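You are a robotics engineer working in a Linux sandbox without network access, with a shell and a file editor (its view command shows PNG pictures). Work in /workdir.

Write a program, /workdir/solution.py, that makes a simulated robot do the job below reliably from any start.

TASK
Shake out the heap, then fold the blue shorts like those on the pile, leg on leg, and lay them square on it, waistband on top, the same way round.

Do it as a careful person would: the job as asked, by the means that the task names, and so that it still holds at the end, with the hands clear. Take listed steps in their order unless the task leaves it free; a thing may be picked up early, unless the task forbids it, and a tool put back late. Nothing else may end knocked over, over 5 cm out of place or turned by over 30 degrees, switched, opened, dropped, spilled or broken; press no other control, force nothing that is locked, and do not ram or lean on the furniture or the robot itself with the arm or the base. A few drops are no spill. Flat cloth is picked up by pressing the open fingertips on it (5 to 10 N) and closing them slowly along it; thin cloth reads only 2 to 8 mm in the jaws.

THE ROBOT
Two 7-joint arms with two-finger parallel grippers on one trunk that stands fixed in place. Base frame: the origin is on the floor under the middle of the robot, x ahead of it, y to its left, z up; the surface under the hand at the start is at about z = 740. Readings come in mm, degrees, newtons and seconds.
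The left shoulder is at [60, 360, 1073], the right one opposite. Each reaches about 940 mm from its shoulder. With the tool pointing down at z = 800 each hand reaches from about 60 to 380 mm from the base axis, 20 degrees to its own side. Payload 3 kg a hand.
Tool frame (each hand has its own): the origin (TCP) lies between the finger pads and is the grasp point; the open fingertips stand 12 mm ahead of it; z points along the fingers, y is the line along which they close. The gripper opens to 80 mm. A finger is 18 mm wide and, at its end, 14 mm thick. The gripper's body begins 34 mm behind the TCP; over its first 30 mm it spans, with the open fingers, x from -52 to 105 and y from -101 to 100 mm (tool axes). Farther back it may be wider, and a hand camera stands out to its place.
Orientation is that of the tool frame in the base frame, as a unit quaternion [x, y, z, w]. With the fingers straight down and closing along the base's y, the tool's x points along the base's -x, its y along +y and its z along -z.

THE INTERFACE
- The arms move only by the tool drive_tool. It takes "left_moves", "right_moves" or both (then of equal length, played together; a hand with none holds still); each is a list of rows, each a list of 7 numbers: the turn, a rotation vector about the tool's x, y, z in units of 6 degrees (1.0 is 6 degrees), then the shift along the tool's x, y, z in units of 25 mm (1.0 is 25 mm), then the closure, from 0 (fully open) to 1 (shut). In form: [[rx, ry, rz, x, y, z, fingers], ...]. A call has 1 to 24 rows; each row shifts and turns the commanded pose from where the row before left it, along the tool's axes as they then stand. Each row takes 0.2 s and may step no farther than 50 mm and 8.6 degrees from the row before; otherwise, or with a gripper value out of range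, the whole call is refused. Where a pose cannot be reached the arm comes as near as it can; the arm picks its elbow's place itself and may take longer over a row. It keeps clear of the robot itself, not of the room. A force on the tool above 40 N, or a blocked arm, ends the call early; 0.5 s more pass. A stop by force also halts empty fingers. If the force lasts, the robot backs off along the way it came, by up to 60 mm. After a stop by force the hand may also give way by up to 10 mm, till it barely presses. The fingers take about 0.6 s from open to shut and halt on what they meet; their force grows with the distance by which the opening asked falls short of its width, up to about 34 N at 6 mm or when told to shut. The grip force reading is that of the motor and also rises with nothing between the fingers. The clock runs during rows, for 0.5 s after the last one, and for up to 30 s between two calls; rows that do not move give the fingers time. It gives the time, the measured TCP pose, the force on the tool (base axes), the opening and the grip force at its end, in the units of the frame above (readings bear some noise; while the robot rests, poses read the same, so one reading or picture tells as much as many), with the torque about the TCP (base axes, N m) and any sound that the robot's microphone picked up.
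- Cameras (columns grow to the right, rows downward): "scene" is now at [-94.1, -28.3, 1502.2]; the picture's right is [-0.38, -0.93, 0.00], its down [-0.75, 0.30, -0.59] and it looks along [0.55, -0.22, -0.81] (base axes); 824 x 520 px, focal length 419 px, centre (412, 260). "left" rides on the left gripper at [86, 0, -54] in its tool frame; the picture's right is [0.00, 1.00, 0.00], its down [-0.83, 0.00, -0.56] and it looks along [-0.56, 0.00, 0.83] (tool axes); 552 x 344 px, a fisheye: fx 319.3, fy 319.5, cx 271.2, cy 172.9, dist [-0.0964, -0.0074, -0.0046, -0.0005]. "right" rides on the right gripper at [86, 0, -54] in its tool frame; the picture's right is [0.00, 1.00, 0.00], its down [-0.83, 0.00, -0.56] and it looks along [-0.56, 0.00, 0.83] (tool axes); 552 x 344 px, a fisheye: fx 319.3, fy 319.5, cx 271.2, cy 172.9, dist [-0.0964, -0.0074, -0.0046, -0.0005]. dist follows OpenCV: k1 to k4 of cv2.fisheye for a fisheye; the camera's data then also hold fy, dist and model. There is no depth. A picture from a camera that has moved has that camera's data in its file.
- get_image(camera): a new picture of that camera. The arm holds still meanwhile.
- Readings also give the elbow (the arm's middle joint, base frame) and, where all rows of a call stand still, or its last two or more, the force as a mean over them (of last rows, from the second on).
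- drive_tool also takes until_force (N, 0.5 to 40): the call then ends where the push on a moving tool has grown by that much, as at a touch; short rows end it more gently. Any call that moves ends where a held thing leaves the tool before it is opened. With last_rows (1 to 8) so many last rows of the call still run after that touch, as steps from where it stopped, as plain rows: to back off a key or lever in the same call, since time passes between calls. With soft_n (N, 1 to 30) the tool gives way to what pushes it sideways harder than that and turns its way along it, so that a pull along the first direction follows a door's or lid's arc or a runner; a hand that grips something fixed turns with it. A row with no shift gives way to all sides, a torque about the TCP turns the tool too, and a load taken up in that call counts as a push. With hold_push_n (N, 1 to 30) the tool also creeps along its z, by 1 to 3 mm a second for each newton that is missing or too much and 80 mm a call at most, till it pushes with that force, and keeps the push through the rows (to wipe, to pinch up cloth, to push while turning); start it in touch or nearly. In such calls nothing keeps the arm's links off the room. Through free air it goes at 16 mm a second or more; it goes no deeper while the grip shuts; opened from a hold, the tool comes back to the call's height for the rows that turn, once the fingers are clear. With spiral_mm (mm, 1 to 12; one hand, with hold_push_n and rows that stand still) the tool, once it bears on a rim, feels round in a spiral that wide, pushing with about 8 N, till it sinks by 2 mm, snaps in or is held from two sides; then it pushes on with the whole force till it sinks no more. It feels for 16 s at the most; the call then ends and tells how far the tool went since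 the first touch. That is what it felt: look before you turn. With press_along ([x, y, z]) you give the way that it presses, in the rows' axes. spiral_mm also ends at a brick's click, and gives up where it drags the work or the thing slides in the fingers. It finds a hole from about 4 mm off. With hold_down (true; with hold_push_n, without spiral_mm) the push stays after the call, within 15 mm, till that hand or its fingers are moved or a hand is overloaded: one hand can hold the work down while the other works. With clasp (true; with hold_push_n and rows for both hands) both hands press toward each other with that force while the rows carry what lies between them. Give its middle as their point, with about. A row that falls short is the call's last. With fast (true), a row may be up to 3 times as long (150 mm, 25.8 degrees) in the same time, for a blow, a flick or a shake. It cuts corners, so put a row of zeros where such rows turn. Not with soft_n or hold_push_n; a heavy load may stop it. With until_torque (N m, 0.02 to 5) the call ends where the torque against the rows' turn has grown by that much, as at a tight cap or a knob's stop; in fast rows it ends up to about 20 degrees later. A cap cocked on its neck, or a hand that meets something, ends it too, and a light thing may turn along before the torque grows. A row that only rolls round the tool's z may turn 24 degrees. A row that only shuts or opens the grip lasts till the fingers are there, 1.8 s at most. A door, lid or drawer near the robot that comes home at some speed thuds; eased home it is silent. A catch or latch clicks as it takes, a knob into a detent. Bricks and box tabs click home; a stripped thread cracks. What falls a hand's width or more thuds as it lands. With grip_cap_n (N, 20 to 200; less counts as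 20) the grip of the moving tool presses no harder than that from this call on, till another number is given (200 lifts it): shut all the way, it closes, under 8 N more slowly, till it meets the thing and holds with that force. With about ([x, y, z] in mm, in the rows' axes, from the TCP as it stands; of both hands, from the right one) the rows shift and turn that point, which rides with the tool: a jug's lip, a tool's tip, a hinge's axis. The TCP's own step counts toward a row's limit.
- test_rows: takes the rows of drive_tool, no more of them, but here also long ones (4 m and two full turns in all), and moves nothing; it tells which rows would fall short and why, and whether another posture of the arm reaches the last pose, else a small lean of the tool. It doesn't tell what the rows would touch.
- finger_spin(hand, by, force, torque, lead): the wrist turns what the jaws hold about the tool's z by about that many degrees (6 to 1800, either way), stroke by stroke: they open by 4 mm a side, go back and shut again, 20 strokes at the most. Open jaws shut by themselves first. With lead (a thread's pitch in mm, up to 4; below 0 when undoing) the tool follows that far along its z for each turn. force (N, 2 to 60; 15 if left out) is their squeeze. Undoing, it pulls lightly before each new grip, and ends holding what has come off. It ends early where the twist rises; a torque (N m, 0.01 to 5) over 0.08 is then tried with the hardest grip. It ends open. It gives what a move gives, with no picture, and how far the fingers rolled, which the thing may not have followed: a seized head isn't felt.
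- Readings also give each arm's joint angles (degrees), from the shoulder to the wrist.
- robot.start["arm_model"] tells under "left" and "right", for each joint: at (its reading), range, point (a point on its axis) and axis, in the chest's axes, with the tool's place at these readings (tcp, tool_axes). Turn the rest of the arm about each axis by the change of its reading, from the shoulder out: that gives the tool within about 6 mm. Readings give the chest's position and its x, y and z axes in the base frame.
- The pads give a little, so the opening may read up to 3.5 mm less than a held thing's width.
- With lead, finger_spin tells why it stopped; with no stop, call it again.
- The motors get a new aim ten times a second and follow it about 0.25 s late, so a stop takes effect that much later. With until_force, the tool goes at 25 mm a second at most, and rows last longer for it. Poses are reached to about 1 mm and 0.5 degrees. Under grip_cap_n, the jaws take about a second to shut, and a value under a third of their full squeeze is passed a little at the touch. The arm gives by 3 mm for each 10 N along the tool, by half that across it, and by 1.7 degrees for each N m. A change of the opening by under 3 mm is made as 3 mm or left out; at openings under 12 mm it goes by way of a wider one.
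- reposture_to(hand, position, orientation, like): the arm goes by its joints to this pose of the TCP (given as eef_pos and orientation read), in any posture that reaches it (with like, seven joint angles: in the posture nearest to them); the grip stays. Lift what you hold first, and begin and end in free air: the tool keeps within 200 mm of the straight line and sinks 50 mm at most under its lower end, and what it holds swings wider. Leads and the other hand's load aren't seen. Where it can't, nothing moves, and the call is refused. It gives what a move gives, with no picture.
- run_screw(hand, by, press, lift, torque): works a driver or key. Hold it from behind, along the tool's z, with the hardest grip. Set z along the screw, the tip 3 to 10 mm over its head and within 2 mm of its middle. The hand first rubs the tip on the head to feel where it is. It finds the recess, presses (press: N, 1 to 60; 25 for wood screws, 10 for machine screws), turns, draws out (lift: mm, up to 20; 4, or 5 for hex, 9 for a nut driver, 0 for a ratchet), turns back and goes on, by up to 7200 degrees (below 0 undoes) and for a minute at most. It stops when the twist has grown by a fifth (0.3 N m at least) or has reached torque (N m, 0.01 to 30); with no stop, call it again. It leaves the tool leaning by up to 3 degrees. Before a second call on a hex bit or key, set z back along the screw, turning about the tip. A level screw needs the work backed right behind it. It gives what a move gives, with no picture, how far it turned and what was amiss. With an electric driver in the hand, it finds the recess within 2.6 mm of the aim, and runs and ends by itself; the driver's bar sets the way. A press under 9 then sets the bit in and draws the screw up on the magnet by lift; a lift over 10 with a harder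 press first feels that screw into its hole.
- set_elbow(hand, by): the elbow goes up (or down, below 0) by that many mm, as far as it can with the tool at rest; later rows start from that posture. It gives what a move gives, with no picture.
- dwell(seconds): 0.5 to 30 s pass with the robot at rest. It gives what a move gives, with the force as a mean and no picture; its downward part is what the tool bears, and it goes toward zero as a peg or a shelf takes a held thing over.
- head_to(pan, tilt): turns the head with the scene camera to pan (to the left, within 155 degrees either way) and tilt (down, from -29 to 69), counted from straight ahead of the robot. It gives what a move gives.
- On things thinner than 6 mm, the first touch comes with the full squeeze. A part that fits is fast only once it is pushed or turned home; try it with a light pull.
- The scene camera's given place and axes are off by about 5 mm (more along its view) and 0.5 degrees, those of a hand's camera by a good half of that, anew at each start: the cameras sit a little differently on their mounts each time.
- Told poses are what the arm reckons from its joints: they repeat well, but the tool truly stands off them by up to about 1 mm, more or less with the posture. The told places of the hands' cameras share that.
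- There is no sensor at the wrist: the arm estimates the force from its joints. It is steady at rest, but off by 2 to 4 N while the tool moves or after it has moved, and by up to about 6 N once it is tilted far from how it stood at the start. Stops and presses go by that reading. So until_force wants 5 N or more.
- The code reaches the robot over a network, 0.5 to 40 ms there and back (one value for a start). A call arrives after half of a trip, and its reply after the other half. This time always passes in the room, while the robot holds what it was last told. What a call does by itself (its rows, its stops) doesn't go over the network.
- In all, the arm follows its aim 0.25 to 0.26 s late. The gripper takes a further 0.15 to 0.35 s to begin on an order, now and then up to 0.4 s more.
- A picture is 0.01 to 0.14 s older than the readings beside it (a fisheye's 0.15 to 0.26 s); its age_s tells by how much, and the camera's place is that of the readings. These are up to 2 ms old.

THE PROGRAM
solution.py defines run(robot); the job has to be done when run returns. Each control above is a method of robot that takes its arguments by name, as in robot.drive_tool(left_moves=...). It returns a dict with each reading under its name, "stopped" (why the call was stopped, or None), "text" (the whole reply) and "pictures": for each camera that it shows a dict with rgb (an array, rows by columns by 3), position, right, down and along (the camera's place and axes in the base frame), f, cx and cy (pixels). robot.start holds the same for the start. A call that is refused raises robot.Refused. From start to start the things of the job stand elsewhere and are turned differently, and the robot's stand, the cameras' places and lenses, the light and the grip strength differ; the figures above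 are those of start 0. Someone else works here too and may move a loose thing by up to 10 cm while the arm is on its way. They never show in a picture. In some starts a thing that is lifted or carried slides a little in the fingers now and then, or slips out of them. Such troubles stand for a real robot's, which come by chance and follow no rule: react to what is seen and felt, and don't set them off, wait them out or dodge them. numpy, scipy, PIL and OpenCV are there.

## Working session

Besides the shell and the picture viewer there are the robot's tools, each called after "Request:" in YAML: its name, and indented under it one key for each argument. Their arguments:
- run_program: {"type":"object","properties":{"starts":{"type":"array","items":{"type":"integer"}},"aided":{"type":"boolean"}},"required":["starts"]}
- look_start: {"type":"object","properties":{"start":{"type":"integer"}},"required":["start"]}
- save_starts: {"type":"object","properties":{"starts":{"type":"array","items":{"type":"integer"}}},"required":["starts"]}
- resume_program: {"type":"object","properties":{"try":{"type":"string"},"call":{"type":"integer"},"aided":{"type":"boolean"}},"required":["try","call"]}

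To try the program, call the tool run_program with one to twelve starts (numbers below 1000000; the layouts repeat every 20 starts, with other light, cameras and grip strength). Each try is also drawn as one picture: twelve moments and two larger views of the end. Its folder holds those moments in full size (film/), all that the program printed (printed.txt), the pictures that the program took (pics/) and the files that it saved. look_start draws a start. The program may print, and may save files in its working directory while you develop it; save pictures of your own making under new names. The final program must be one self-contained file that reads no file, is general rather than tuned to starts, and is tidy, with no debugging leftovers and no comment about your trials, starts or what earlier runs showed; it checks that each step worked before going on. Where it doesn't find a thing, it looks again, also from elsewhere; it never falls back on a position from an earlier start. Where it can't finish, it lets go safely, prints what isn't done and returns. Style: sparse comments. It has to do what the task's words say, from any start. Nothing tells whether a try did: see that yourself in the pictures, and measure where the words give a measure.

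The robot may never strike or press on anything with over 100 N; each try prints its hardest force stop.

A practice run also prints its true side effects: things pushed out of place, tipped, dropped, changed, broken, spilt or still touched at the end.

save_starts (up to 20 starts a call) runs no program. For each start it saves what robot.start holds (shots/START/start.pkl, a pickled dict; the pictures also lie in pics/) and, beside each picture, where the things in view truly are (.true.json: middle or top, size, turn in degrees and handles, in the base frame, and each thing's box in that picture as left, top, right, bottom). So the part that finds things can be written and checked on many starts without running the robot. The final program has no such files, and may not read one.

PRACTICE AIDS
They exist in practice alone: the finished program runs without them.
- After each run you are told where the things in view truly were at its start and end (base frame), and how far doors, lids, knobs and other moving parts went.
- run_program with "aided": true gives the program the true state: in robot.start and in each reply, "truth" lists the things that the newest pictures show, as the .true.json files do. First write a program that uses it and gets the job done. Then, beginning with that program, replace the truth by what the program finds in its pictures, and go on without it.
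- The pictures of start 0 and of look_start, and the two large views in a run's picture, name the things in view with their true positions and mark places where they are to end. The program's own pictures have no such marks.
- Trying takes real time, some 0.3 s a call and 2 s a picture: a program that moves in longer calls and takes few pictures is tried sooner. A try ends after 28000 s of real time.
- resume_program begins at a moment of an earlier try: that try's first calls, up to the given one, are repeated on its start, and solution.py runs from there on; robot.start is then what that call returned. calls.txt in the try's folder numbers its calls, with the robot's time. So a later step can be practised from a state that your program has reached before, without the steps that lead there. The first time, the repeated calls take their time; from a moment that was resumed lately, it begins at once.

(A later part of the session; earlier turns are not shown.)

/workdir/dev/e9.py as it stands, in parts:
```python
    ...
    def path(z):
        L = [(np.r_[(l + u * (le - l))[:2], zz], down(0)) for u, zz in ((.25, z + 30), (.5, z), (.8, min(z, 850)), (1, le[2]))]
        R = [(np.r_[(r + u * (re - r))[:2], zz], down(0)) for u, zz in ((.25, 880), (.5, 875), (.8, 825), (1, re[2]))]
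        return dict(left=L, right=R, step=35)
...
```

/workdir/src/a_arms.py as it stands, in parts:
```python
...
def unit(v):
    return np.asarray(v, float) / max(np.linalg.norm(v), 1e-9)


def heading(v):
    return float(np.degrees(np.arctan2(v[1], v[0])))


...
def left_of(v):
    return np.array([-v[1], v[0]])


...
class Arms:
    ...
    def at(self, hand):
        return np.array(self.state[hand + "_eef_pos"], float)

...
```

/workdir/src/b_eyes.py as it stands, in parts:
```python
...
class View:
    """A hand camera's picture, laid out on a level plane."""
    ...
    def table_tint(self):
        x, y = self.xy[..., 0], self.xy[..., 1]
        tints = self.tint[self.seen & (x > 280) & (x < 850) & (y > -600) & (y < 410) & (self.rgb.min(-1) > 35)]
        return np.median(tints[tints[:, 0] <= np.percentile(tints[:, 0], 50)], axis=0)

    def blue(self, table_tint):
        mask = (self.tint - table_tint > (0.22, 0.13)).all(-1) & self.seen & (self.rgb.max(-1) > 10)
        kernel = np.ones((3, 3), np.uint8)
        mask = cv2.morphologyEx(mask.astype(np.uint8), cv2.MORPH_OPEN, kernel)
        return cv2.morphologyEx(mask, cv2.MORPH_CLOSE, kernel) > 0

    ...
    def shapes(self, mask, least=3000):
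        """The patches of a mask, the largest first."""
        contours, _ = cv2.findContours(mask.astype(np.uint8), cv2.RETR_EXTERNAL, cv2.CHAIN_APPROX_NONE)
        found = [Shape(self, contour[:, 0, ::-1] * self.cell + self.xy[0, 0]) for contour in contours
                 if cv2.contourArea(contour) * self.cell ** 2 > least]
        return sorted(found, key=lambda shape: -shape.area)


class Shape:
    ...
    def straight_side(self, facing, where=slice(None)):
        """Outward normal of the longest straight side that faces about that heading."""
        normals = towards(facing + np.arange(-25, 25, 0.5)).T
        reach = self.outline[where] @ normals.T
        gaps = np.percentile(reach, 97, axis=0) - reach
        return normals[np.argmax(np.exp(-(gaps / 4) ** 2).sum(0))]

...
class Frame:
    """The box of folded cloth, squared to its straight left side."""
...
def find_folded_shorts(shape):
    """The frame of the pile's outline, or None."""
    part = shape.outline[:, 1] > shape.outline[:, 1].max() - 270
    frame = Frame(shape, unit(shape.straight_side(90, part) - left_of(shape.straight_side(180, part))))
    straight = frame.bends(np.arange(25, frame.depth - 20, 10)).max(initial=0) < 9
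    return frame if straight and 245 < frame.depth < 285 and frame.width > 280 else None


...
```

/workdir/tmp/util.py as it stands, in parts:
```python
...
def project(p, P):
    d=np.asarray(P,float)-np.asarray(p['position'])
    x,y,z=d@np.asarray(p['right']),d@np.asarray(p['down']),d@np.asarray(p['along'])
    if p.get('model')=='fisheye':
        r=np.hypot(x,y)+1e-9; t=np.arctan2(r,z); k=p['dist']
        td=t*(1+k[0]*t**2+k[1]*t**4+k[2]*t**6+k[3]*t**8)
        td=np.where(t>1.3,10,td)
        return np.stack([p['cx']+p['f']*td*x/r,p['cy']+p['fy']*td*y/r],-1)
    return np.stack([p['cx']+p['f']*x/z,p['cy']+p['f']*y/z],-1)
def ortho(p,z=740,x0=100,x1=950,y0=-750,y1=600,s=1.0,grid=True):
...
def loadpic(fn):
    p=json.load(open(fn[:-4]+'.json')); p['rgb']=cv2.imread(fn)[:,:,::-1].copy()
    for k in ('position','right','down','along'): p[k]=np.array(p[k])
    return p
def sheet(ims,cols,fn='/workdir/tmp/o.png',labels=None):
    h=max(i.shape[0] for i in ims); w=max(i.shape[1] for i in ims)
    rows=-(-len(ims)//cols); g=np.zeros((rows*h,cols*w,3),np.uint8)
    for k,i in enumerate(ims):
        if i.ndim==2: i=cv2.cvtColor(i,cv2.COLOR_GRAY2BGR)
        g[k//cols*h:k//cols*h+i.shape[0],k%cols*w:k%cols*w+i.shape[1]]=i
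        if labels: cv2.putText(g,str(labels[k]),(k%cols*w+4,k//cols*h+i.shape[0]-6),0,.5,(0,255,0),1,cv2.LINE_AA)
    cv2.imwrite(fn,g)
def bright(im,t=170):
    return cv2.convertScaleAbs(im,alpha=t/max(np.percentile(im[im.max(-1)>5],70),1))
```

View /workdir/tmp/o.png

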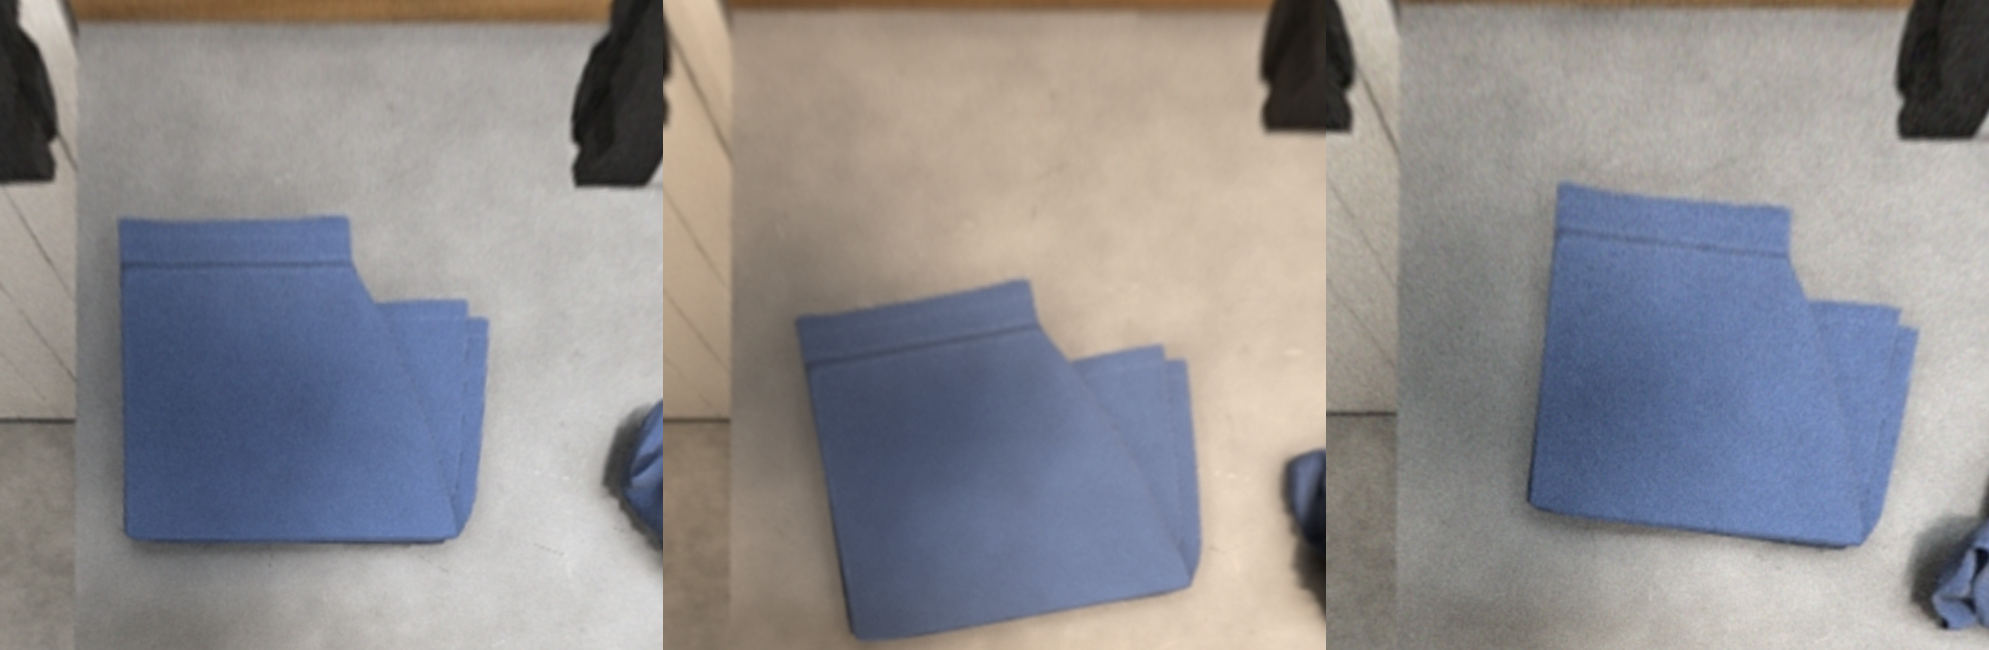

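```bash
cd /workdir; python3 - <<'E'
import glob,re,numpy as np
for d in sorted(glob.glob('runs/02[0-9]_*')+glob.glob('runs/01[7-9]_*')):
    try: log=open(d+'/log.txt').read()
    except: continue
    m=re.findall(r'pile \[\s*(\S+?)\.?\s+(\S+?)\.?\] (\S+) (\S+) (\S+)',log)
    if len(m)>1:
        a=np.array(m,float); print(d[5:],(a[-1]-a[0]).round(1),end=' | ')
print()
E
grep -h SETBACK runs/02[36]_*/log.txt | cut -c1-110; cat runs/02[36]_*/printed.txt | sort | uniq -c; python3 tmp/brief.py 026 | cut -c1-230
```

```text
018_start0 [0. 0. 0. 0. 0.] | 018_start13 [0. 0. 0. 0. 1.] | 018_start14 [0. 1. 0. 0. 0.] | 018_start2 [ 0.  0.  0. -1.  1.] | 018_start5 [0. 0. 0. 1. 1.] | 023_start11 [ 0.  0.  0.  0. -1.] | 023_start12 [0. 0. 0. 0. 0.] | 023_start16 [ 1.   1.  -0.3  0.  -1. ] | 023_start17 [0. 0. 0. 1. 1.] | 023_start19 [-1.  0.  0.  1.  0.] | 023_start24 [-1.  0.  0.  0.  0.] | 023_start27 [ 1.  0.  0. -1.  1.] | 023_start8 [0. 0. 0. 0. 0.] | 023_start9 [ 0.  -1.   0.2  0.   0. ] | 026_start20 [ 1.   1.  -0.2 -1.  -2. ] | 026_start21 [ 0.  -1.   0.3  0.   0. ] | 026_start22 [0.  0.  0.3 1.  1. ] | 026_start23 [ 0.  -1.   0.2  0.   0. ] | 026_start25 [0. 0. 0. 0. 0.] | 026_start26 [1. 0. 0. 0. 0.] | 026_start30 [0. 0. 0. 0. 0.] | 026_start33 [1. 1. 0. 0. 0.] | 026_start35 [-1.  -1.   0.3 -1.   0. ] | 026_start38 [ 0.  0.  0.  0. -1.] | 
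SETBACK the cloth slipped from the left hand goal [185 -21 1110] [185 -559 1110] t=218 n=113 L[184 -19 1302] w
SETBACK the left hand fell short goal [185 -21 1110] [185 -559 1110] t=294 n=151 L[184 -20 1282] w3.1 F[2 -2 -
SETBACK the left hand fell short goal [620 -35 830] [620 -565 830] t=298 n=155 L[191 -20 1282] w3.1 F[1 -0 -2]
      3 Not done: the shorts do not lie neatly folded on the pile.
      1 Trying again: the cloth slipped from the left hand.
      2 Trying again: the left hand fell short.
026_start20 
  #3 heap 49 .18 p3.9 t269 p6.3>2.4 t549 p2.4 p2.4 p3.6/2.4 s540 L=h1+13 R=h0+79 
  #50 tips 181 .72 p2.7/2.4 s331 L=w1+14 R=w0+40 
  #71 waist 226 [360 285 -19 226 478 337 241 182 492 345 257 191] .92 p8.4/8.1>2.1/3.0 
  #90 legs 123 [473 123 187 243 272 312 2].5 p10.2/4.2>8.7/2.4 laid#105(8.7/2.4) END#112 [-4 2 1 19 ] top812 p6.6 
  #127 fetched 51.21
026_start21 
  #3 heap 46 .18 p6.8 t422 p3.4 t501 p2.7 p2.7 p3.1/2.7 s540 L=h1+10 R=h0+107 
  #50 tips 174 .7 p8.5/6.5 p2.0/2.0 s345 L=w1+18 R=w0+15 
  #72 waist 229 [373 284 -5 229 478 352 251 186 478 343 246 186] .94 p8.5/8.2>2.7/8.2 
  #92 legs 120 [462 120 198 247 272 313 3].5 p8.2/8.2 laid#107(4.8/7.1) END#114 [ 8 12 2 21 ] top805 p3.7 
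  #129 fetched 50.2
026_start22 
  #3 heap 45 .18 p7.3 t404 p3.1 t509 p2.9 p3.1/2.9 s540 L=h1+34 R=h0+49 
  #50 tips 171 .71 p2.0/4.2>2.0/2.0 s325 L=w1+18 R=w0+23 
  #71 waist 219 [355 274 -9 219 471 336 239 182 480 335 235 190] .92 p8.8/8.1>2.6/7.7 
  #90 legs 116 [464 116 189 238 265 301 3].48 p6.2/7.5>4.2/4.0 laid#104(4.2/3.5) END#111 [ 9 19 8 -6 ] top808 p4.6 
  #126 fetched 42.16
026_start23 
  #3 heap 49 .18 p8.1 t278 p3.4 t577 p3.1 p4.0/3.1 s539 L=h1+82 R=h0+19 
  #49 tips 169 .69 p1.9/2.2 s346 L=w1+19 R=w0+37 
  #71 waist 220 [350 281 -13 220 484 342 235 186 486 331 230 189] .91 p9.3/8.4>7.8/8.1 
  #90 legs 122 [464 122 190 248 280 310 2].5 p6.2/9.6>5.9/3.4 laid#105(5.6/3.4) END#112 [ 1 19 7 12 ] top808 p8.4 
  #127 fetched 46.17
026_start25 
  #3 heap 44 .18 p3.9 t246 p2.2 t481 p2.2 p2.8/2.2 s538 L=h1+8 R=h0+96 
  #49 tips 163 .66 p10.4/10.1 p2.2/1.4 s299 L=w1+13 R=w0+26 
  #71 waist 224 [347 283 -18 224 481 345 247 182 475 336 242 184] .92 p3.1/3.9 
  #90 legs 117 [462 117 182 247 278 304 2].48 p8.7/3.6>3.6/3.4 laid#104(3.6/3.4) END#111 [ 8 23 -3 7 ] top804 p4.8 
  #126 fetched 46.17
026_start26 
  #3 heap 45 .18 p8.2 t433 p8.8 t552 p2.9 p2.9/2.9 s541 L=w1+114 R=h0+20 
  #50 tips 125 .51 p3.5/3.4 s456 L=w0+18 R=h0+16 
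  #71 hems 178 .74 p3.7 t267 p4.2 t470 p4.0 p4.2/4.0 s539 L=h0+6 R=h1+40 
  #117 tips 175 .71 p7.2/2.2>1.9/2.1 s353 L=w0+19 R=w1+20 
  #140 waist 229 [378 286 -5 229 482 339 235 184 473 342 239 188] .95 p8.5/8.6>3.0/8.6 
  #160 legs 123 [466 123 190 250 284 330 2].51 p8.6/2.6>5.8/2.6 laid#175(5.6/2.6) END#182 [-3 30 14 4 ] top811 p8.8 
  #198 fetched 50.2
026_start28 
  #3 heap 44 .18 p3.9 t233 p3.0 t423 p3.9 t462 p3.7 p3.7 p3.5/3.7 s541 L=h0+5 R=w1+121 
  #65 tips 128 .51 p3.9/3.2 s449 L=h0+12 R=w0+8 
  #88 hems 197 .81 p7.1 t344 p2.8 t591 p2.8 p2.8 p3.5/2.8 s539 L=w0+9 R=h1+8 
  #135 tips 144 .59 p3.0/4.1 s538 L=h0+8 R=h1+4 
  #157 hems 173 .71 p2.8/1.8 s339 L=w0+23 R=w1+20
026_start30 
  #3 heap 49 .18 p4.1 t286 p4.0 t572 p3.7 p4.2/3.7>2.1/3.7 s540 L=h1+57 R=h0+18 
  #51 tips 200 .8 p6.8/4.1>3.2/2.3 s326 L=w1+27 R=w0+43 
  #72 waist 224 [356 288 -22 224 489 343 248 183 488 335 242 186] .92 p6.8/8.8>3.0/8.8 
  #91 legs 119 [470 119 183 237 266 300 2].48 p11.2/7.8>10.6/4.0 laid#106(10.1/4.0) END#113 [ 3 13 0 1 ] top813 p5.5 
  #128 fetched 53.21
026_start33 
  #3 heap 49 .18 p7.8 t233 p3.7 t557 p3.7 p3.5/3.7 s540 L=h1+8 R=h0+28 
  #49 tips 194 .77 p3.0/7.6>2.8/1.8 s322 L=w1+20 R=w0+30 
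  #71 waist 222 [353 284 -8 222 474 341 245 185 489 334 235 187] .91 p10.1/10.3 p2.3/7.8 
  #92 legs 121 [468 121 186 242 272 316 2].49 p17.2 p9.2/4.6>3.7/4.6 laid#107(3.7/4.4) END#114 [ 2 6 6 12 ] top805 p4.6 
  #129 fetched 50.2
026_start34 
  #3 heap 44 .18 p6.5 t212 p2.7 t434 p4.0 t524 p4.0 p4.0 p3.1/4.0 s540 L=h0+9 R=h1+126 
  #66 tips 165 .66 p2.7/0.0 p2.7 p2.7/4.0 s523 L=w0+6 R=h1+114 
  #95 hems 135 .54 p1.9 t440 p3.8 t542 p3.6 p4.2/3.6 s540 L=h1+16 R=h0+28 
  #141 tips 167 .68 p2.1/9.7 s322 L=w1+17 R=w0+22 
  #164 waist 209 [350 284 -16 209 478 339 243 182 494 300 192 197] .85 p4.4/1.9 s540 L=h1+8 R=h0+45
026_start35 
  #3 heap 49 .18 p7.4 t248 p3.2 t603 p3.2 p3.2/3.2 s539 L=h0+13 R=h1+7 
  #49 tips 196 .79 p10.2/2.9 s363 L=w0+17 R=w0+380 
  #72 waist 91 .37 p3.8 t365 p4.8 t562 p3.8 p5.1/3.8 s541 L=h1+55 R=h0+4 
  #118 tips 175 .7 p2.9/2.9 s331 L=w1+16 R=w0+17 
  #139 waist 228 [368 286 -1 228 479 348 249 184 488 347 243 188] .93 p2.6/7.7>2.6/3.8 
  #158 legs 123 [474 123 200 247 278 322 3].5 p8.6/11.2>7.0/4.8 laid#173(3.8/4.5) END#180 [ 7 4 -3 6 ] top805 p9.3 
  #195 fetched 53.21
026_start38 
  #3 heap 48 .18 p8.4 t318 p6.1>3.0 t570 p2.9 p2.9 p4.2/2.9 s539 L=h0+27 R=h1+40 
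  #50 tips 187 .75 p9.0/2.7 s342 L=w0+20 R=w1+18 
  #71 waist 226 [362 286 -2 226 481 337 238 183 477 346 245 187] .93 p2.5/3.8 
  #91 legs 121 [464 121 196 246 272 315 5].49 p11.5/7.0>10.8/3.8 laid#105(8.1/3.8) END#112 [ 5 18 2 16 ] top805 p4.3 
  #127 fetched 51.21
```

```bash
cd /workdir/tmp; cat > fpin.py <<'E'
import sys,glob,re
from util import *
# right-hand view before the last pinch, and doubled look
ims=[];lb=[]
for d in sorted(glob.glob(f'/workdir/runs/{sys.argv[1]}*'),key=lambda d:int(d.split('start')[1])):
    log=open(d+'/log.txt').read()
    m=re.findall(r'look legs.* n=(\d+)',log)
    if not m or '\nlaid' not in log: continue
    n=int(m[-1])
    f=[f for f in sorted(glob.glob(d+'/pics/*right.png')) if int(f.split('/')[-1][:3])<=n][-1]
    p=loadpic(f); ims.append(bright(ortho(p,755,250,800,-480,-60,1.1,False))); lb.append(d.split('/')[-1])
sheet(ims,5,labels=lb)
E
python3 fpin.py 026
```

```text
(no output)
```

View /workdir/tmp/o.png

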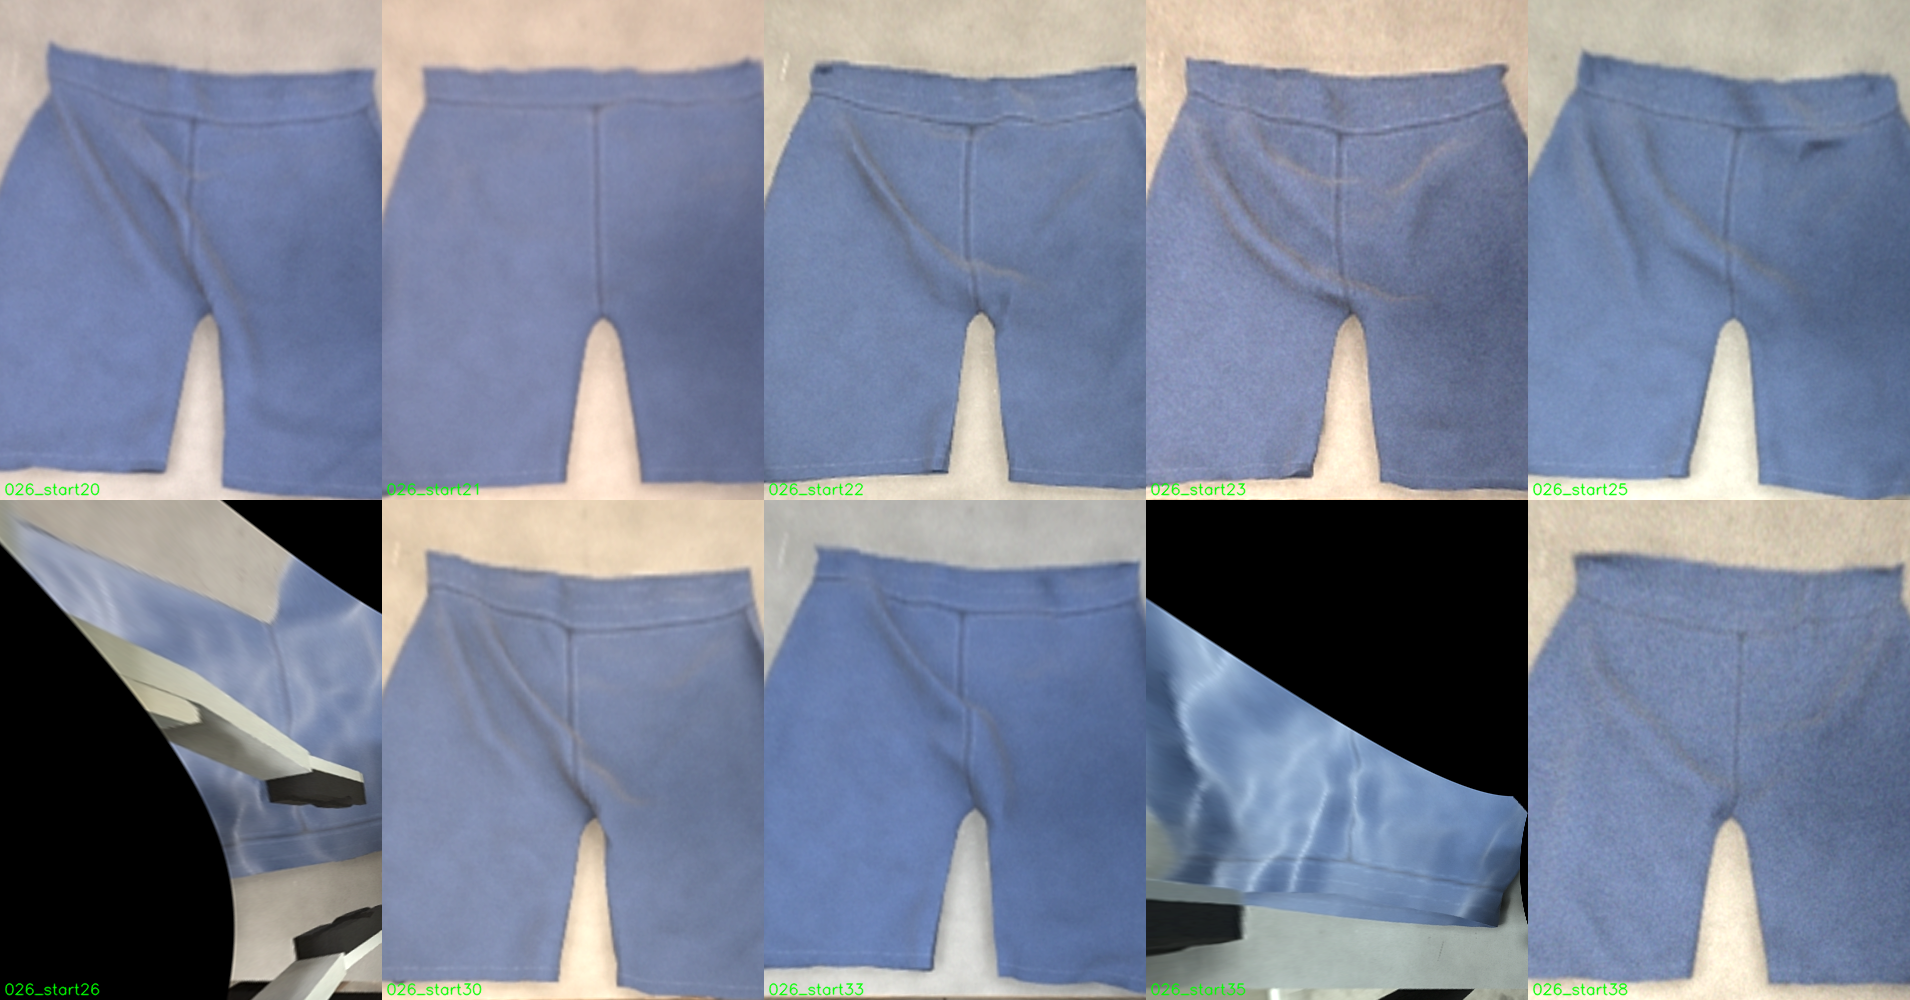

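```bash
cd /workdir/tmp; cat > fpin.py <<'E'
import sys,glob,re
from util import *
ims=[];lb=[]
for d in sorted(glob.glob(f'/workdir/runs/{sys.argv[1]}*'),key=lambda d:int(d.split('start')[1])):
    log=open(d+'/log.txt').read()
    if '\nlaid' not in log: continue
    looks=[l.split()[1] for l in log.split('\n') if l.startswith('look')]
    ps=[p for p in map(loadpic,sorted(glob.glob(d+'/pics/*right.png'))[1:]) if p['position'][2]>1290]
    k=len(looks)-1-looks[::-1].index('legs')
    p=ps[k]; ims.append(bright(ortho(p,755,250,800,-480,-60,1.1,False))); lb.append(d.split('/')[-1])
sheet(ims,5,labels=lb)
E
python3 fpin.py 026; cat seq.py
```

```text
import sys,glob
from util import *
d=glob.glob(f'/workdir/runs/{sys.argv[1]}_*')[0]
fs=[f for f in sorted(glob.glob(d+'/pics/*.png'))]
fs=eval('fs['+(sys.argv[2] if len(sys.argv)>2 else ':')+']')
ims=[]
for f in fs:
    im=bright(cv2.imread(f),140)
    if 'scene' in f: im=cv2.resize(im[30:400,130:724],(552,344))
    ims.append(cv2.resize(im,None,fx=.8,fy=.8,interpolation=cv2.INTER_AREA))
sheet(ims,4,labels=[f.split('/')[-1] for f in fs])
```

View /workdir/tmp/o.png

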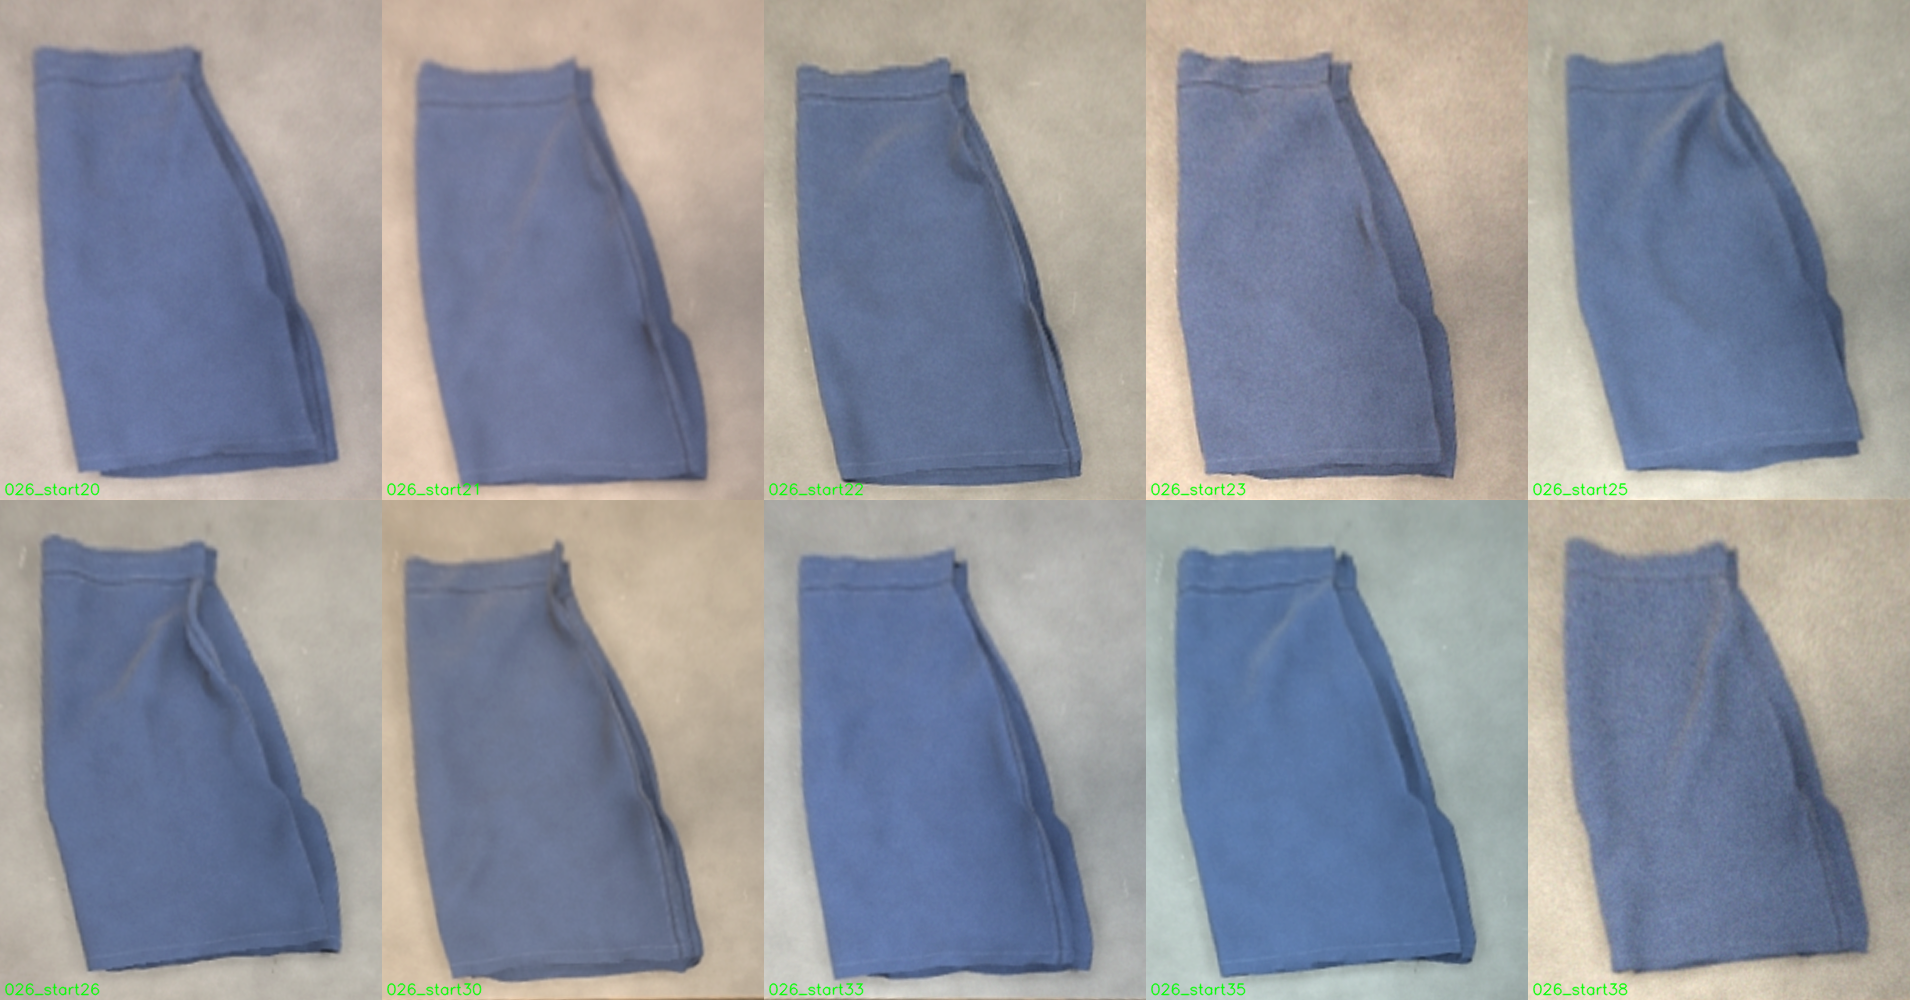

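```bash
cd /workdir/tmp; cat offs.py; python3 offs.py 026; python3 offs.py 023; cat > endm.py <<'E'
import sys,glob,re,numpy as np
for run in sys.argv[1:]:
  for d in sorted(glob.glob(f'/workdir/runs/{run}_*'),key=lambda d:int(d.split('start')[1])):
    log=open(d+'/log.txt').read()
    e=re.findall(r'\nend .*\| (.*) o.*top(\d+)',log)
    if not e: continue
    m=re.findall(r'pile \[\s*(\S+?)\.?\s+(\S+?)\.?\] (\S+) (\S+) (\S+)',log)[-1]
    c=np.array([float(m[0]),float(m[1])]); a=np.radians(float(m[2])); far=np.array([np.cos(a),np.sin(a)]); left=np.array([-far[1],far[0]])
    P=np.array(re.findall(r'-?\d+',e[-1][0]),float).reshape(4,3)
    print(d.split('/')[-1],m[2:],' '.join(f'{n}({(p[:2]-c)@far:.0f},{-(p[:2]-c)@left:.0f})' for n,p in zip(('h0','h1','w1','w0'),P)),e[-1][1], 'dh %.0f dw %.0f'%(np.linalg.norm(P[0,:2]-P[1,:2]),np.linalg.norm(P[2,:2]-P[3,:2])))
E
python3 endm.py 023 026
```

```text
import sys,glob,re,numpy as np
for d in sorted(glob.glob(f'/workdir/runs/{sys.argv[1]}_*'),key=lambda d:int(d.split('start')[1])):
    out=[];up=None
    for l in open(d+'/log.txt'):
        if '|' not in l: continue
        c=np.array([[float(x) for x in m.split()] for m in re.findall(r'\[([^\]]*)\]',l.split('|')[1])])
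        if l.startswith('look waist'): up=0 if c[0,1]>c[1,1] else 1; out=[]
        t=l.split()[0]
        if up is not None and (t in('folded','laid','end') or l.startswith('look legs') or (t=='tug' and len(out)==2)):
            s=1 if up==0 else -1
            h=s*(c[0]-c[1]); w=s*(c[3]-c[2])
            out.append(f'{t} h({h[0]:.0f},{h[1]:.0f}) w({w[0]:.0f},{w[1]:.0f})')
    if out: print(d.split('_')[-1][5:],' | '.join(out[:5]))
20 folded h(15,25) w(7,1) | look h(15,12) w(10,-7) | tug h(14,25) w(9,-7) | laid h(23,50) w(24,41) | end h(23,50) w(24,41)
21 folded h(7,30) w(-3,27) | look h(7,21) w(-4,13) | tug h(7,22) w(-4,13) | laid h(-27,32) w(-1,24) | end h(-26,32) w(-1,25)
22 folded h(15,29) w(15,9) | look h(16,2) w(18,-0) | tug h(20,5) w(18,1) | laid h(-53,1) w(4,21) | end h(-55,4) w(4,22)
23 folded h(17,30) w(9,29) | look h(17,14) w(11,12) | tug h(16,23) w(11,13) | laid h(-0,70) w(32,61) | end h(-2,69) w(31,60)
25 folded h(13,21) w(4,10) | look h(17,-17) w(5,-11) | tug h(11,-10) w(5,-11) | laid h(-22,15) w(22,23) | end h(-22,16) w(22,23)
26 folded h(14,26) w(-2,30) | look h(14,15) w(-2,25) | tug h(13,27) w(-5,26) | laid h(-23,37) w(28,69) | end h(-23,38) w(28,70)
30 folded h(6,17) w(7,4) | look h(5,11) w(15,-5) | tug h(7,11) w(15,-7) | laid h(-21,15) w(24,32) | end h(-22,15) w(21,37)
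33 folded h(3,35) w(10,8) | look h(6,33) w(15,-4) | tug h(12,31) w(14,-4) | laid h(-22,41) w(10,17) | end h(-23,40) w(9,21)
35 folded h(9,26) w(-0,26) | look h(4,10) w(3,17) | tug h(4,15) w(2,19) | laid h(-44,20) w(13,32) | end h(-42,19) w(13,33)
38 folded h(2,26) w(-5,22) | look h(4,29) w(-2,11) | tug h(4,29) w(-4,12) | laid h(-18,41) w(16,38) | end h(-18,41) w(14,38)
6 folded h(13,73) w(6,15) | look h(13,76) w(5,-28) | tug h(168,-175) w(205,-211)
8 folded h(5,31) w(9,23) | look h(7,14) w(8,22) | tug h(9,21) w(4,28) | laid h(17,42) w(19,53) | end h(19,39) w(19,53)
9 folded h(7,38) w(-16,40) | look h(11,18) w(-12,24) | tug h(10,22) w(-14,26) | laid h(-31,16) w(-11,49) | end h(-31,15) w(-11,51)
11 folded h(7,37) w(3,16) | look h(7,32) w(3,1) | tug h(6,33) w(4,1) | laid h(-20,32) w(7,38) | end h(-20,31) w(8,38)
12 folded h(2,36) w(3,19) | look h(4,26) w(-3,-15) | tug h(4,35) w(-8,-8) | laid h(-2,40) w(14,50) | end h(-2,39) w(15,50)
15 folded h(12,29) w(-4,28) | look h(18,0) w(-6,11) | tug h(32,-43) w(50,20)
16 folded h(9,31) w(-0,26) | look h(7,33) w(3,20) | tug h(7,42) w(-0,23) | laid h(27,46) w(13,50) | end h(26,46) w(13,51)
17 folded h(9,43) w(-2,27) | look h(6,21) w(0,15) | tug h(8,20) w(-2,15) | laid h(-13,17) w(10,32) | end h(-12,16) w(9,35)
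19 folded h(-7,42) w(-1,24) | look h(-8,38) w(2,8) | tug h(-9,37) w(-1,10) | laid h(-6,36) w(7,34) | end h(-6,38) w(7,35)
24 folded h(13,40) w(12,20) | look h(8,30) w(7,3) | tug h(7,29) w(4,3) | laid h(-35,18) w(7,12) | end h(-35,17) w(6,12)
27 folded h(9,32) w(-5,37) | look h(10,19) w(-2,22) | tug h(9,24) w(-3,23) | laid h(-13,24) w(13,44) | end h(-14,23) w(12,46)
023_start8 ('-2.7', '262', '296') h0(222,302) h1(240,262) w1(281,151) w0(265,205) 809 dh 43 dw 56
023_start9 ('8.5', '266', '299') h0(168,305) h1(196,325) w1(287,217) w0(284,165) 806 dh 34 dw 52
023_start11 ('4.7', '271', '305') h0(178,321) h1(161,288) w1(283,156) w0(272,193) 810 dh 37 dw 39
023_start12 ('13.7', '268', '302') h0(219,309) h1(226,270) w1(292,147) w0(266,192) 809 dh 39 dw 52
023_start16 ('0.7', '264', '298') h0(193,316) h1(220,271) w1(289,151) w0(276,201) 806 dh 53 dw 53
023_start17 ('-0.0', '267', '302') h0(196,302) h1(208,318) w1(267,200) w0(276,165) 810 dh 20 dw 36
023_start19 ('-1.3', '267', '302') h0(180,332) h1(173,294) w1(290,177) w0(284,213) 804 dh 38 dw 36
023_start24 ('10.5', '265', '298') h0(203,316) h1(171,293) w1(297,169) w0(289,180) 805 dh 39 dw 13
023_start27 ('-8.5', '260', '296') h0(193,282) h1(210,302) w1(275,192) w0(281,145) 811 dh 27 dw 48
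026_start20 ('0.5', '257', '291') h0(206,307) h1(230,257) w1(268,163) w0(243,204) 812 dh 55 dw 48
026_start21 ('10.3', '265', '300') h0(188,326) h1(168,290) w1(277,182) w0(273,207) 805 dh 41 dw 25
026_start22 ('12.3', '269', '303') h0(207,292) h1(154,276) w1(285,163) w0(276,184) 808 dh 55 dw 22
026_start23 ('4.0', '269', '304') h0(187,308) h1(190,239) w1(285,166) w0(250,224) 808 dh 69 dw 68
026_start25 ('-3.8', '267', '301') h0(190,305) h1(167,291) w1(289,166) w0(268,191) 804 dh 27 dw 32
026_start26 ('-10.3', '266', '301') h0(176,270) h1(206,303) w1(280,203) w0(295,129) 811 dh 44 dw 75
026_start30 ('-4.3', '264', '300') h0(207,288) h1(184,275) w1(270,164) w0(252,203) 813 dh 27 dw 43
026_start33 ('-6.3', '262', '295') h0(202,306) h1(175,268) w1(265,173) w0(258,195) 805 dh 46 dw 23
026_start35 ('-10.5', '263', '298') h0(213,304) h1(168,293) w1(274,171) w0(267,206) 805 dh 46 dw 35
026_start38 ('-8.3', '267', '300') h0(174,281) h1(198,319) w1(274,221) w0(282,181) 805 dh 45 dw 40
```

```bash
cd /workdir/tmp; ls ../shots | wc -l; cat > pilez.py <<'E'
import sys,glob,json
sys.path.insert(0,'/workdir')
from util import loadpic
import numpy as np, solution as S
def truth(s):
    for f in glob.glob(f'/workdir/shots/{s%20}/pics/*scene.true.json'):
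        t=[t for t in json.load(open(f))['things'] if t['name'].startswith('folded')]
        return sorted(t,key=lambda t:-t['centre'][2])
for z in (770,764,758,752):
    rows=[]
    for d in sorted(glob.glob('/workdir/runs/02[36]_*')):
        s=int(d.split('start')[1]); f=sorted(glob.glob(d+'/pics/*left.png'))[1]
        v=S.View(loadpic(f),z=z,cell=1.5); b=v.blue(v.table_tint())
        sh=sorted(v.shapes(b,least=50000),key=lambda s:-s.middle[1])[0]
        part = sh.outline[:, 1] > sh.outline[:, 1].max() - 270
        fr = S.Frame(sh, S.unit(sh.straight_side(90, part) - S.left_of(sh.straight_side(180, part))))
        t,u=truth(s)[:2]; c=np.array(t['centre'][:2]); a=(c-fr.corner)@fr.far; l=-(c-fr.corner)@fr.left
        du=np.array(u['centre'][:2])-c
        rows.append([a-139, a+139-fr.depth, l-158.5, l+158.5-fr.width, fr.depth, fr.width, t['yaw']+90-S.heading(fr.far), du@fr.far, -du@fr.left, u['yaw']-t['yaw']])
        if z==758: print(s,np.round(rows[-1]),t['size'])
    print(z,np.mean(rows,0).round(1),np.std(rows,0).round(1))
E
python3 pilez.py
```

```text
20
770 [ -1.1  11.9  -4.7  12.8 265.  299.5   0.7  -9.   -1.   -1.5] [3.  4.8 3.1 2.9 2.9 2.9 0.4 1.4 3.6 0.5]
764 [ -2.3   7.1  -3.   10.1 268.6 303.9   0.7  -9.   -1.   -1.5] [2.9 4.8 2.9 2.8 2.9 3.  0.4 1.4 3.6 0.5]
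11 [  2.   2.   3.   5. 279. 315.   0.  -9.   0.  -1.] [317.0, 278.0, 16.0]
12 [ -6.  -4.  -0.   6. 276. 311.   0.  -8.  -7.  -1.] [317.0, 278.0, 16.0]
15 [ -2.   6.  -3.   8. 270. 307.   1.  -8.  -5.  -2.] [317.0, 278.0, 16.0]
16 [ -6.   1.  -4.   6. 271. 308.   1.  -9.   4.  -2.] [317.0, 278.0, 16.0]
17 [ -6.  -2.  -6.   1. 275. 310.   1. -10.   4.  -2.] [317.0, 278.0, 16.0]
18 [  3.  13.  -4.   9. 269. 304.   0. -10.  -4.  -1.] [317.0, 278.0, 16.0]
19 [ -5.  -0.  -0.   6. 274. 311.   1. -11.   5.  -2.] [317.0, 278.0, 16.0]
24 [ -8.  -2.  -0.  10. 272. 307.   0.  -7.  -3.  -1.] [317.0, 278.0, 16.0]
27 [ -1.  10.  -7.   6. 268. 304.   1. -10.  -4.  -2.] [317.0, 278.0, 16.0]
6 [ -4.   1.   2.  11. 272. 308.  -0.  -8.  -5.  -1.] [317.0, 278.0, 16.0]
8 [ -5.   3.  -3.  10. 270. 305.   1. -10.   3.  -1.] [317.0, 278.0, 16.0]
9 [ -4.   1.   1.  11. 273. 307.   0.  -8.  -2.  -1.] [317.0, 278.0, 16.0]
20 [  0.  13.  -5.  12. 265. 300.   1. -10.   4.  -2.] [317.0, 278.0, 16.0]
21 [ -0.   6.   0.  10. 272. 308.   1.  -7.  -3.  -2.] [317.0, 278.0, 16.0]
22 [ -6.  -4.  -1.   6. 276. 311.   1.  -7.  -5.  -2.] [317.0, 278.0, 16.0]
23 [ -6.  -5.   0.   6. 277. 312.   0.  -9.   0.  -1.] [317.0, 278.0, 16.0]
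25 [ -5.  -1.  -0.   8. 274. 309.   1. -11.   2.  -2.] [317.0, 278.0, 16.0]
26 [ -3.   1.  -3.   4. 274. 310.   0.  -8.  -5.  -1.] [317.0, 278.0, 16.0]
28 [ -5.  -1.  -4.   3. 274. 310.   0. -10.   3.  -1.] [317.0, 278.0, 16.0]
30 [ -4.   4.  -3.   5. 270. 308.   1. -11.   2.  -2.] [317.0, 278.0, 16.0]
33 [ -5.   4.  -2.  11. 269. 304.   1. -11.  -1.  -1.] [317.0, 278.0, 16.0]
34 [ -4.   0.   4.  12. 274. 309.   0.  -8.  -2.  -1.] [317.0, 278.0, 16.0]
35 [ -0.   7.  -1.   9. 271. 307.   1.  -8.  -5.  -2.] [317.0, 278.0, 16.0]
38 [ -3.   0.   1.   9. 275. 309.   0. -10.  -4.  -1.] [317.0, 278.0, 16.0]
758 [ -3.4   2.1  -1.4   7.6 272.5 308.1   0.6  -9.   -1.   -1.5] [2.9 4.8 2.7 2.8 3.  3.1 0.4 1.4 3.6 0.5]
752 [-4.500e+00 -2.700e+00  3.000e-01  5.000e+00  2.762e+02  3.123e+02
  7.000e-01 -9.000e+00 -1.000e+00 -1.500e+00] [3.  4.8 2.5 2.7 3.  3.  0.4 1.4 3.6 0.5]
```

```bash
cd /workdir/tmp; cat > pilez2.py <<'E'
import sys,glob,json
sys.path.insert(0,'/workdir')
from util import *
import numpy as np, solution as S
ims=[]
for d in sorted(glob.glob('/workdir/runs/02[36]_*'))[:24]:
    fs=sorted(glob.glob(d+'/pics/*left.png'))[:2]; ps=[loadpic(f) for f in fs]
    if abs(ps[0]['position'][1]-ps[1]['position'][1])<120: continue
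    tint=S.View(ps[1]).table_tint(); res=[]
    v=S.View(ps[1],z=770,cell=1.5); fr=S.find_folded_shorts(sorted(v.shapes(v.blue(tint),least=50000),key=lambda s:-s.middle[1])[0])
    for name,pt in (('waistR',fr.at(255,185)),('hem',fr.at(180,290)),('waistL',fr.at(255,0)),('nearR',fr.at(0,265))):
        sc=[]
        for z in range(736,790,2):
            vs=[S.View(p,z=z,cell=1.0,box=(pt[0]-45,pt[0]+45,pt[1]-45,pt[1]+45)) for p in ps]
            seen=vs[0].seen&vs[1].seen
            sc.append(((vs[0].blue(tint)^vs[1].blue(tint))&seen).sum() if seen.mean()>.9 else 1e9)
        res.append(f'{name} {736+2*np.argmin(sc)}({min(sc)})' if min(sc)<1e9 else '')
    print(d.split('/')[-1],res)
E
python3 pilez2.py
```

```text
023_start11 ['waistR 770(79)', 'hem 764(57)', 'waistL 770(74)', '']
023_start12 ['waistR 766(160)', 'hem 762(80)', 'waistL 768(44)', '']
023_start15 ['waistR 756(135)', 'hem 752(91)', 'waistL 760(48)', '']
023_start16 ['waistR 754(211)', '', '', '']
023_start17 ['waistR 762(115)', 'hem 760(67)', 'waistL 764(72)', '']
023_start18 ['waistR 758(174)', 'hem 756(178)', 'waistL 760(94)', '']
023_start19 ['waistR 766(103)', 'hem 760(77)', 'waistL 768(35)', '']
023_start24 ['waistR 758(133)', 'hem 756(67)', 'waistL 762(63)', '']
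023_start27 ['waistR 752(132)', '', 'waistL 760(245)', '']
023_start6 ['waistR 758(104)', 'hem 756(62)', 'waistL 764(47)', '']
023_start8 ['waistR 754(177)', 'hem 750(171)', 'waistL 762(178)', '']
023_start9 ['waistR 762(82)', 'hem 756(99)', 'waistL 762(55)', 'nearR 754(87)']
026_start20 ['waistR 748(169)', 'hem 746(163)', 'waistL 756(189)', '']
026_start21 ['waistR 762(127)', 'hem 756(182)', 'waistL 762(39)', 'nearR 758(50)']
026_start22 ['waistR 764(150)', 'hem 760(69)', 'waistL 766(90)', '']
026_start23 ['waistR 764(159)', 'hem 760(99)', 'waistL 768(73)', '']
026_start25 ['waistR 762(159)', '', 'waistL 766(145)', '']
026_start26 ['waistR 760(130)', 'hem 758(113)', 'waistL 762(36)', '']
026_start28 ['waistR 764(148)', 'hem 760(108)', 'waistL 766(75)', '']
026_start30 ['waistR 758(156)', 'hem 760(115)', 'waistL 768(190)', '']
026_start33 ['waistR 754(197)', 'hem 750(201)', 'waistL 762(134)', 'nearR 752(98)']
026_start34 ['waistR 762(153)', 'hem 758(75)', 'waistL 766(107)', 'nearR 758(98)']
026_start35 ['waistR 758(198)', 'hem 756(150)', 'waistL 764(115)', '']
026_start38 ['waistR 762(151)', 'hem 758(108)', 'waistL 764(115)', 'nearR 758(103)']
```

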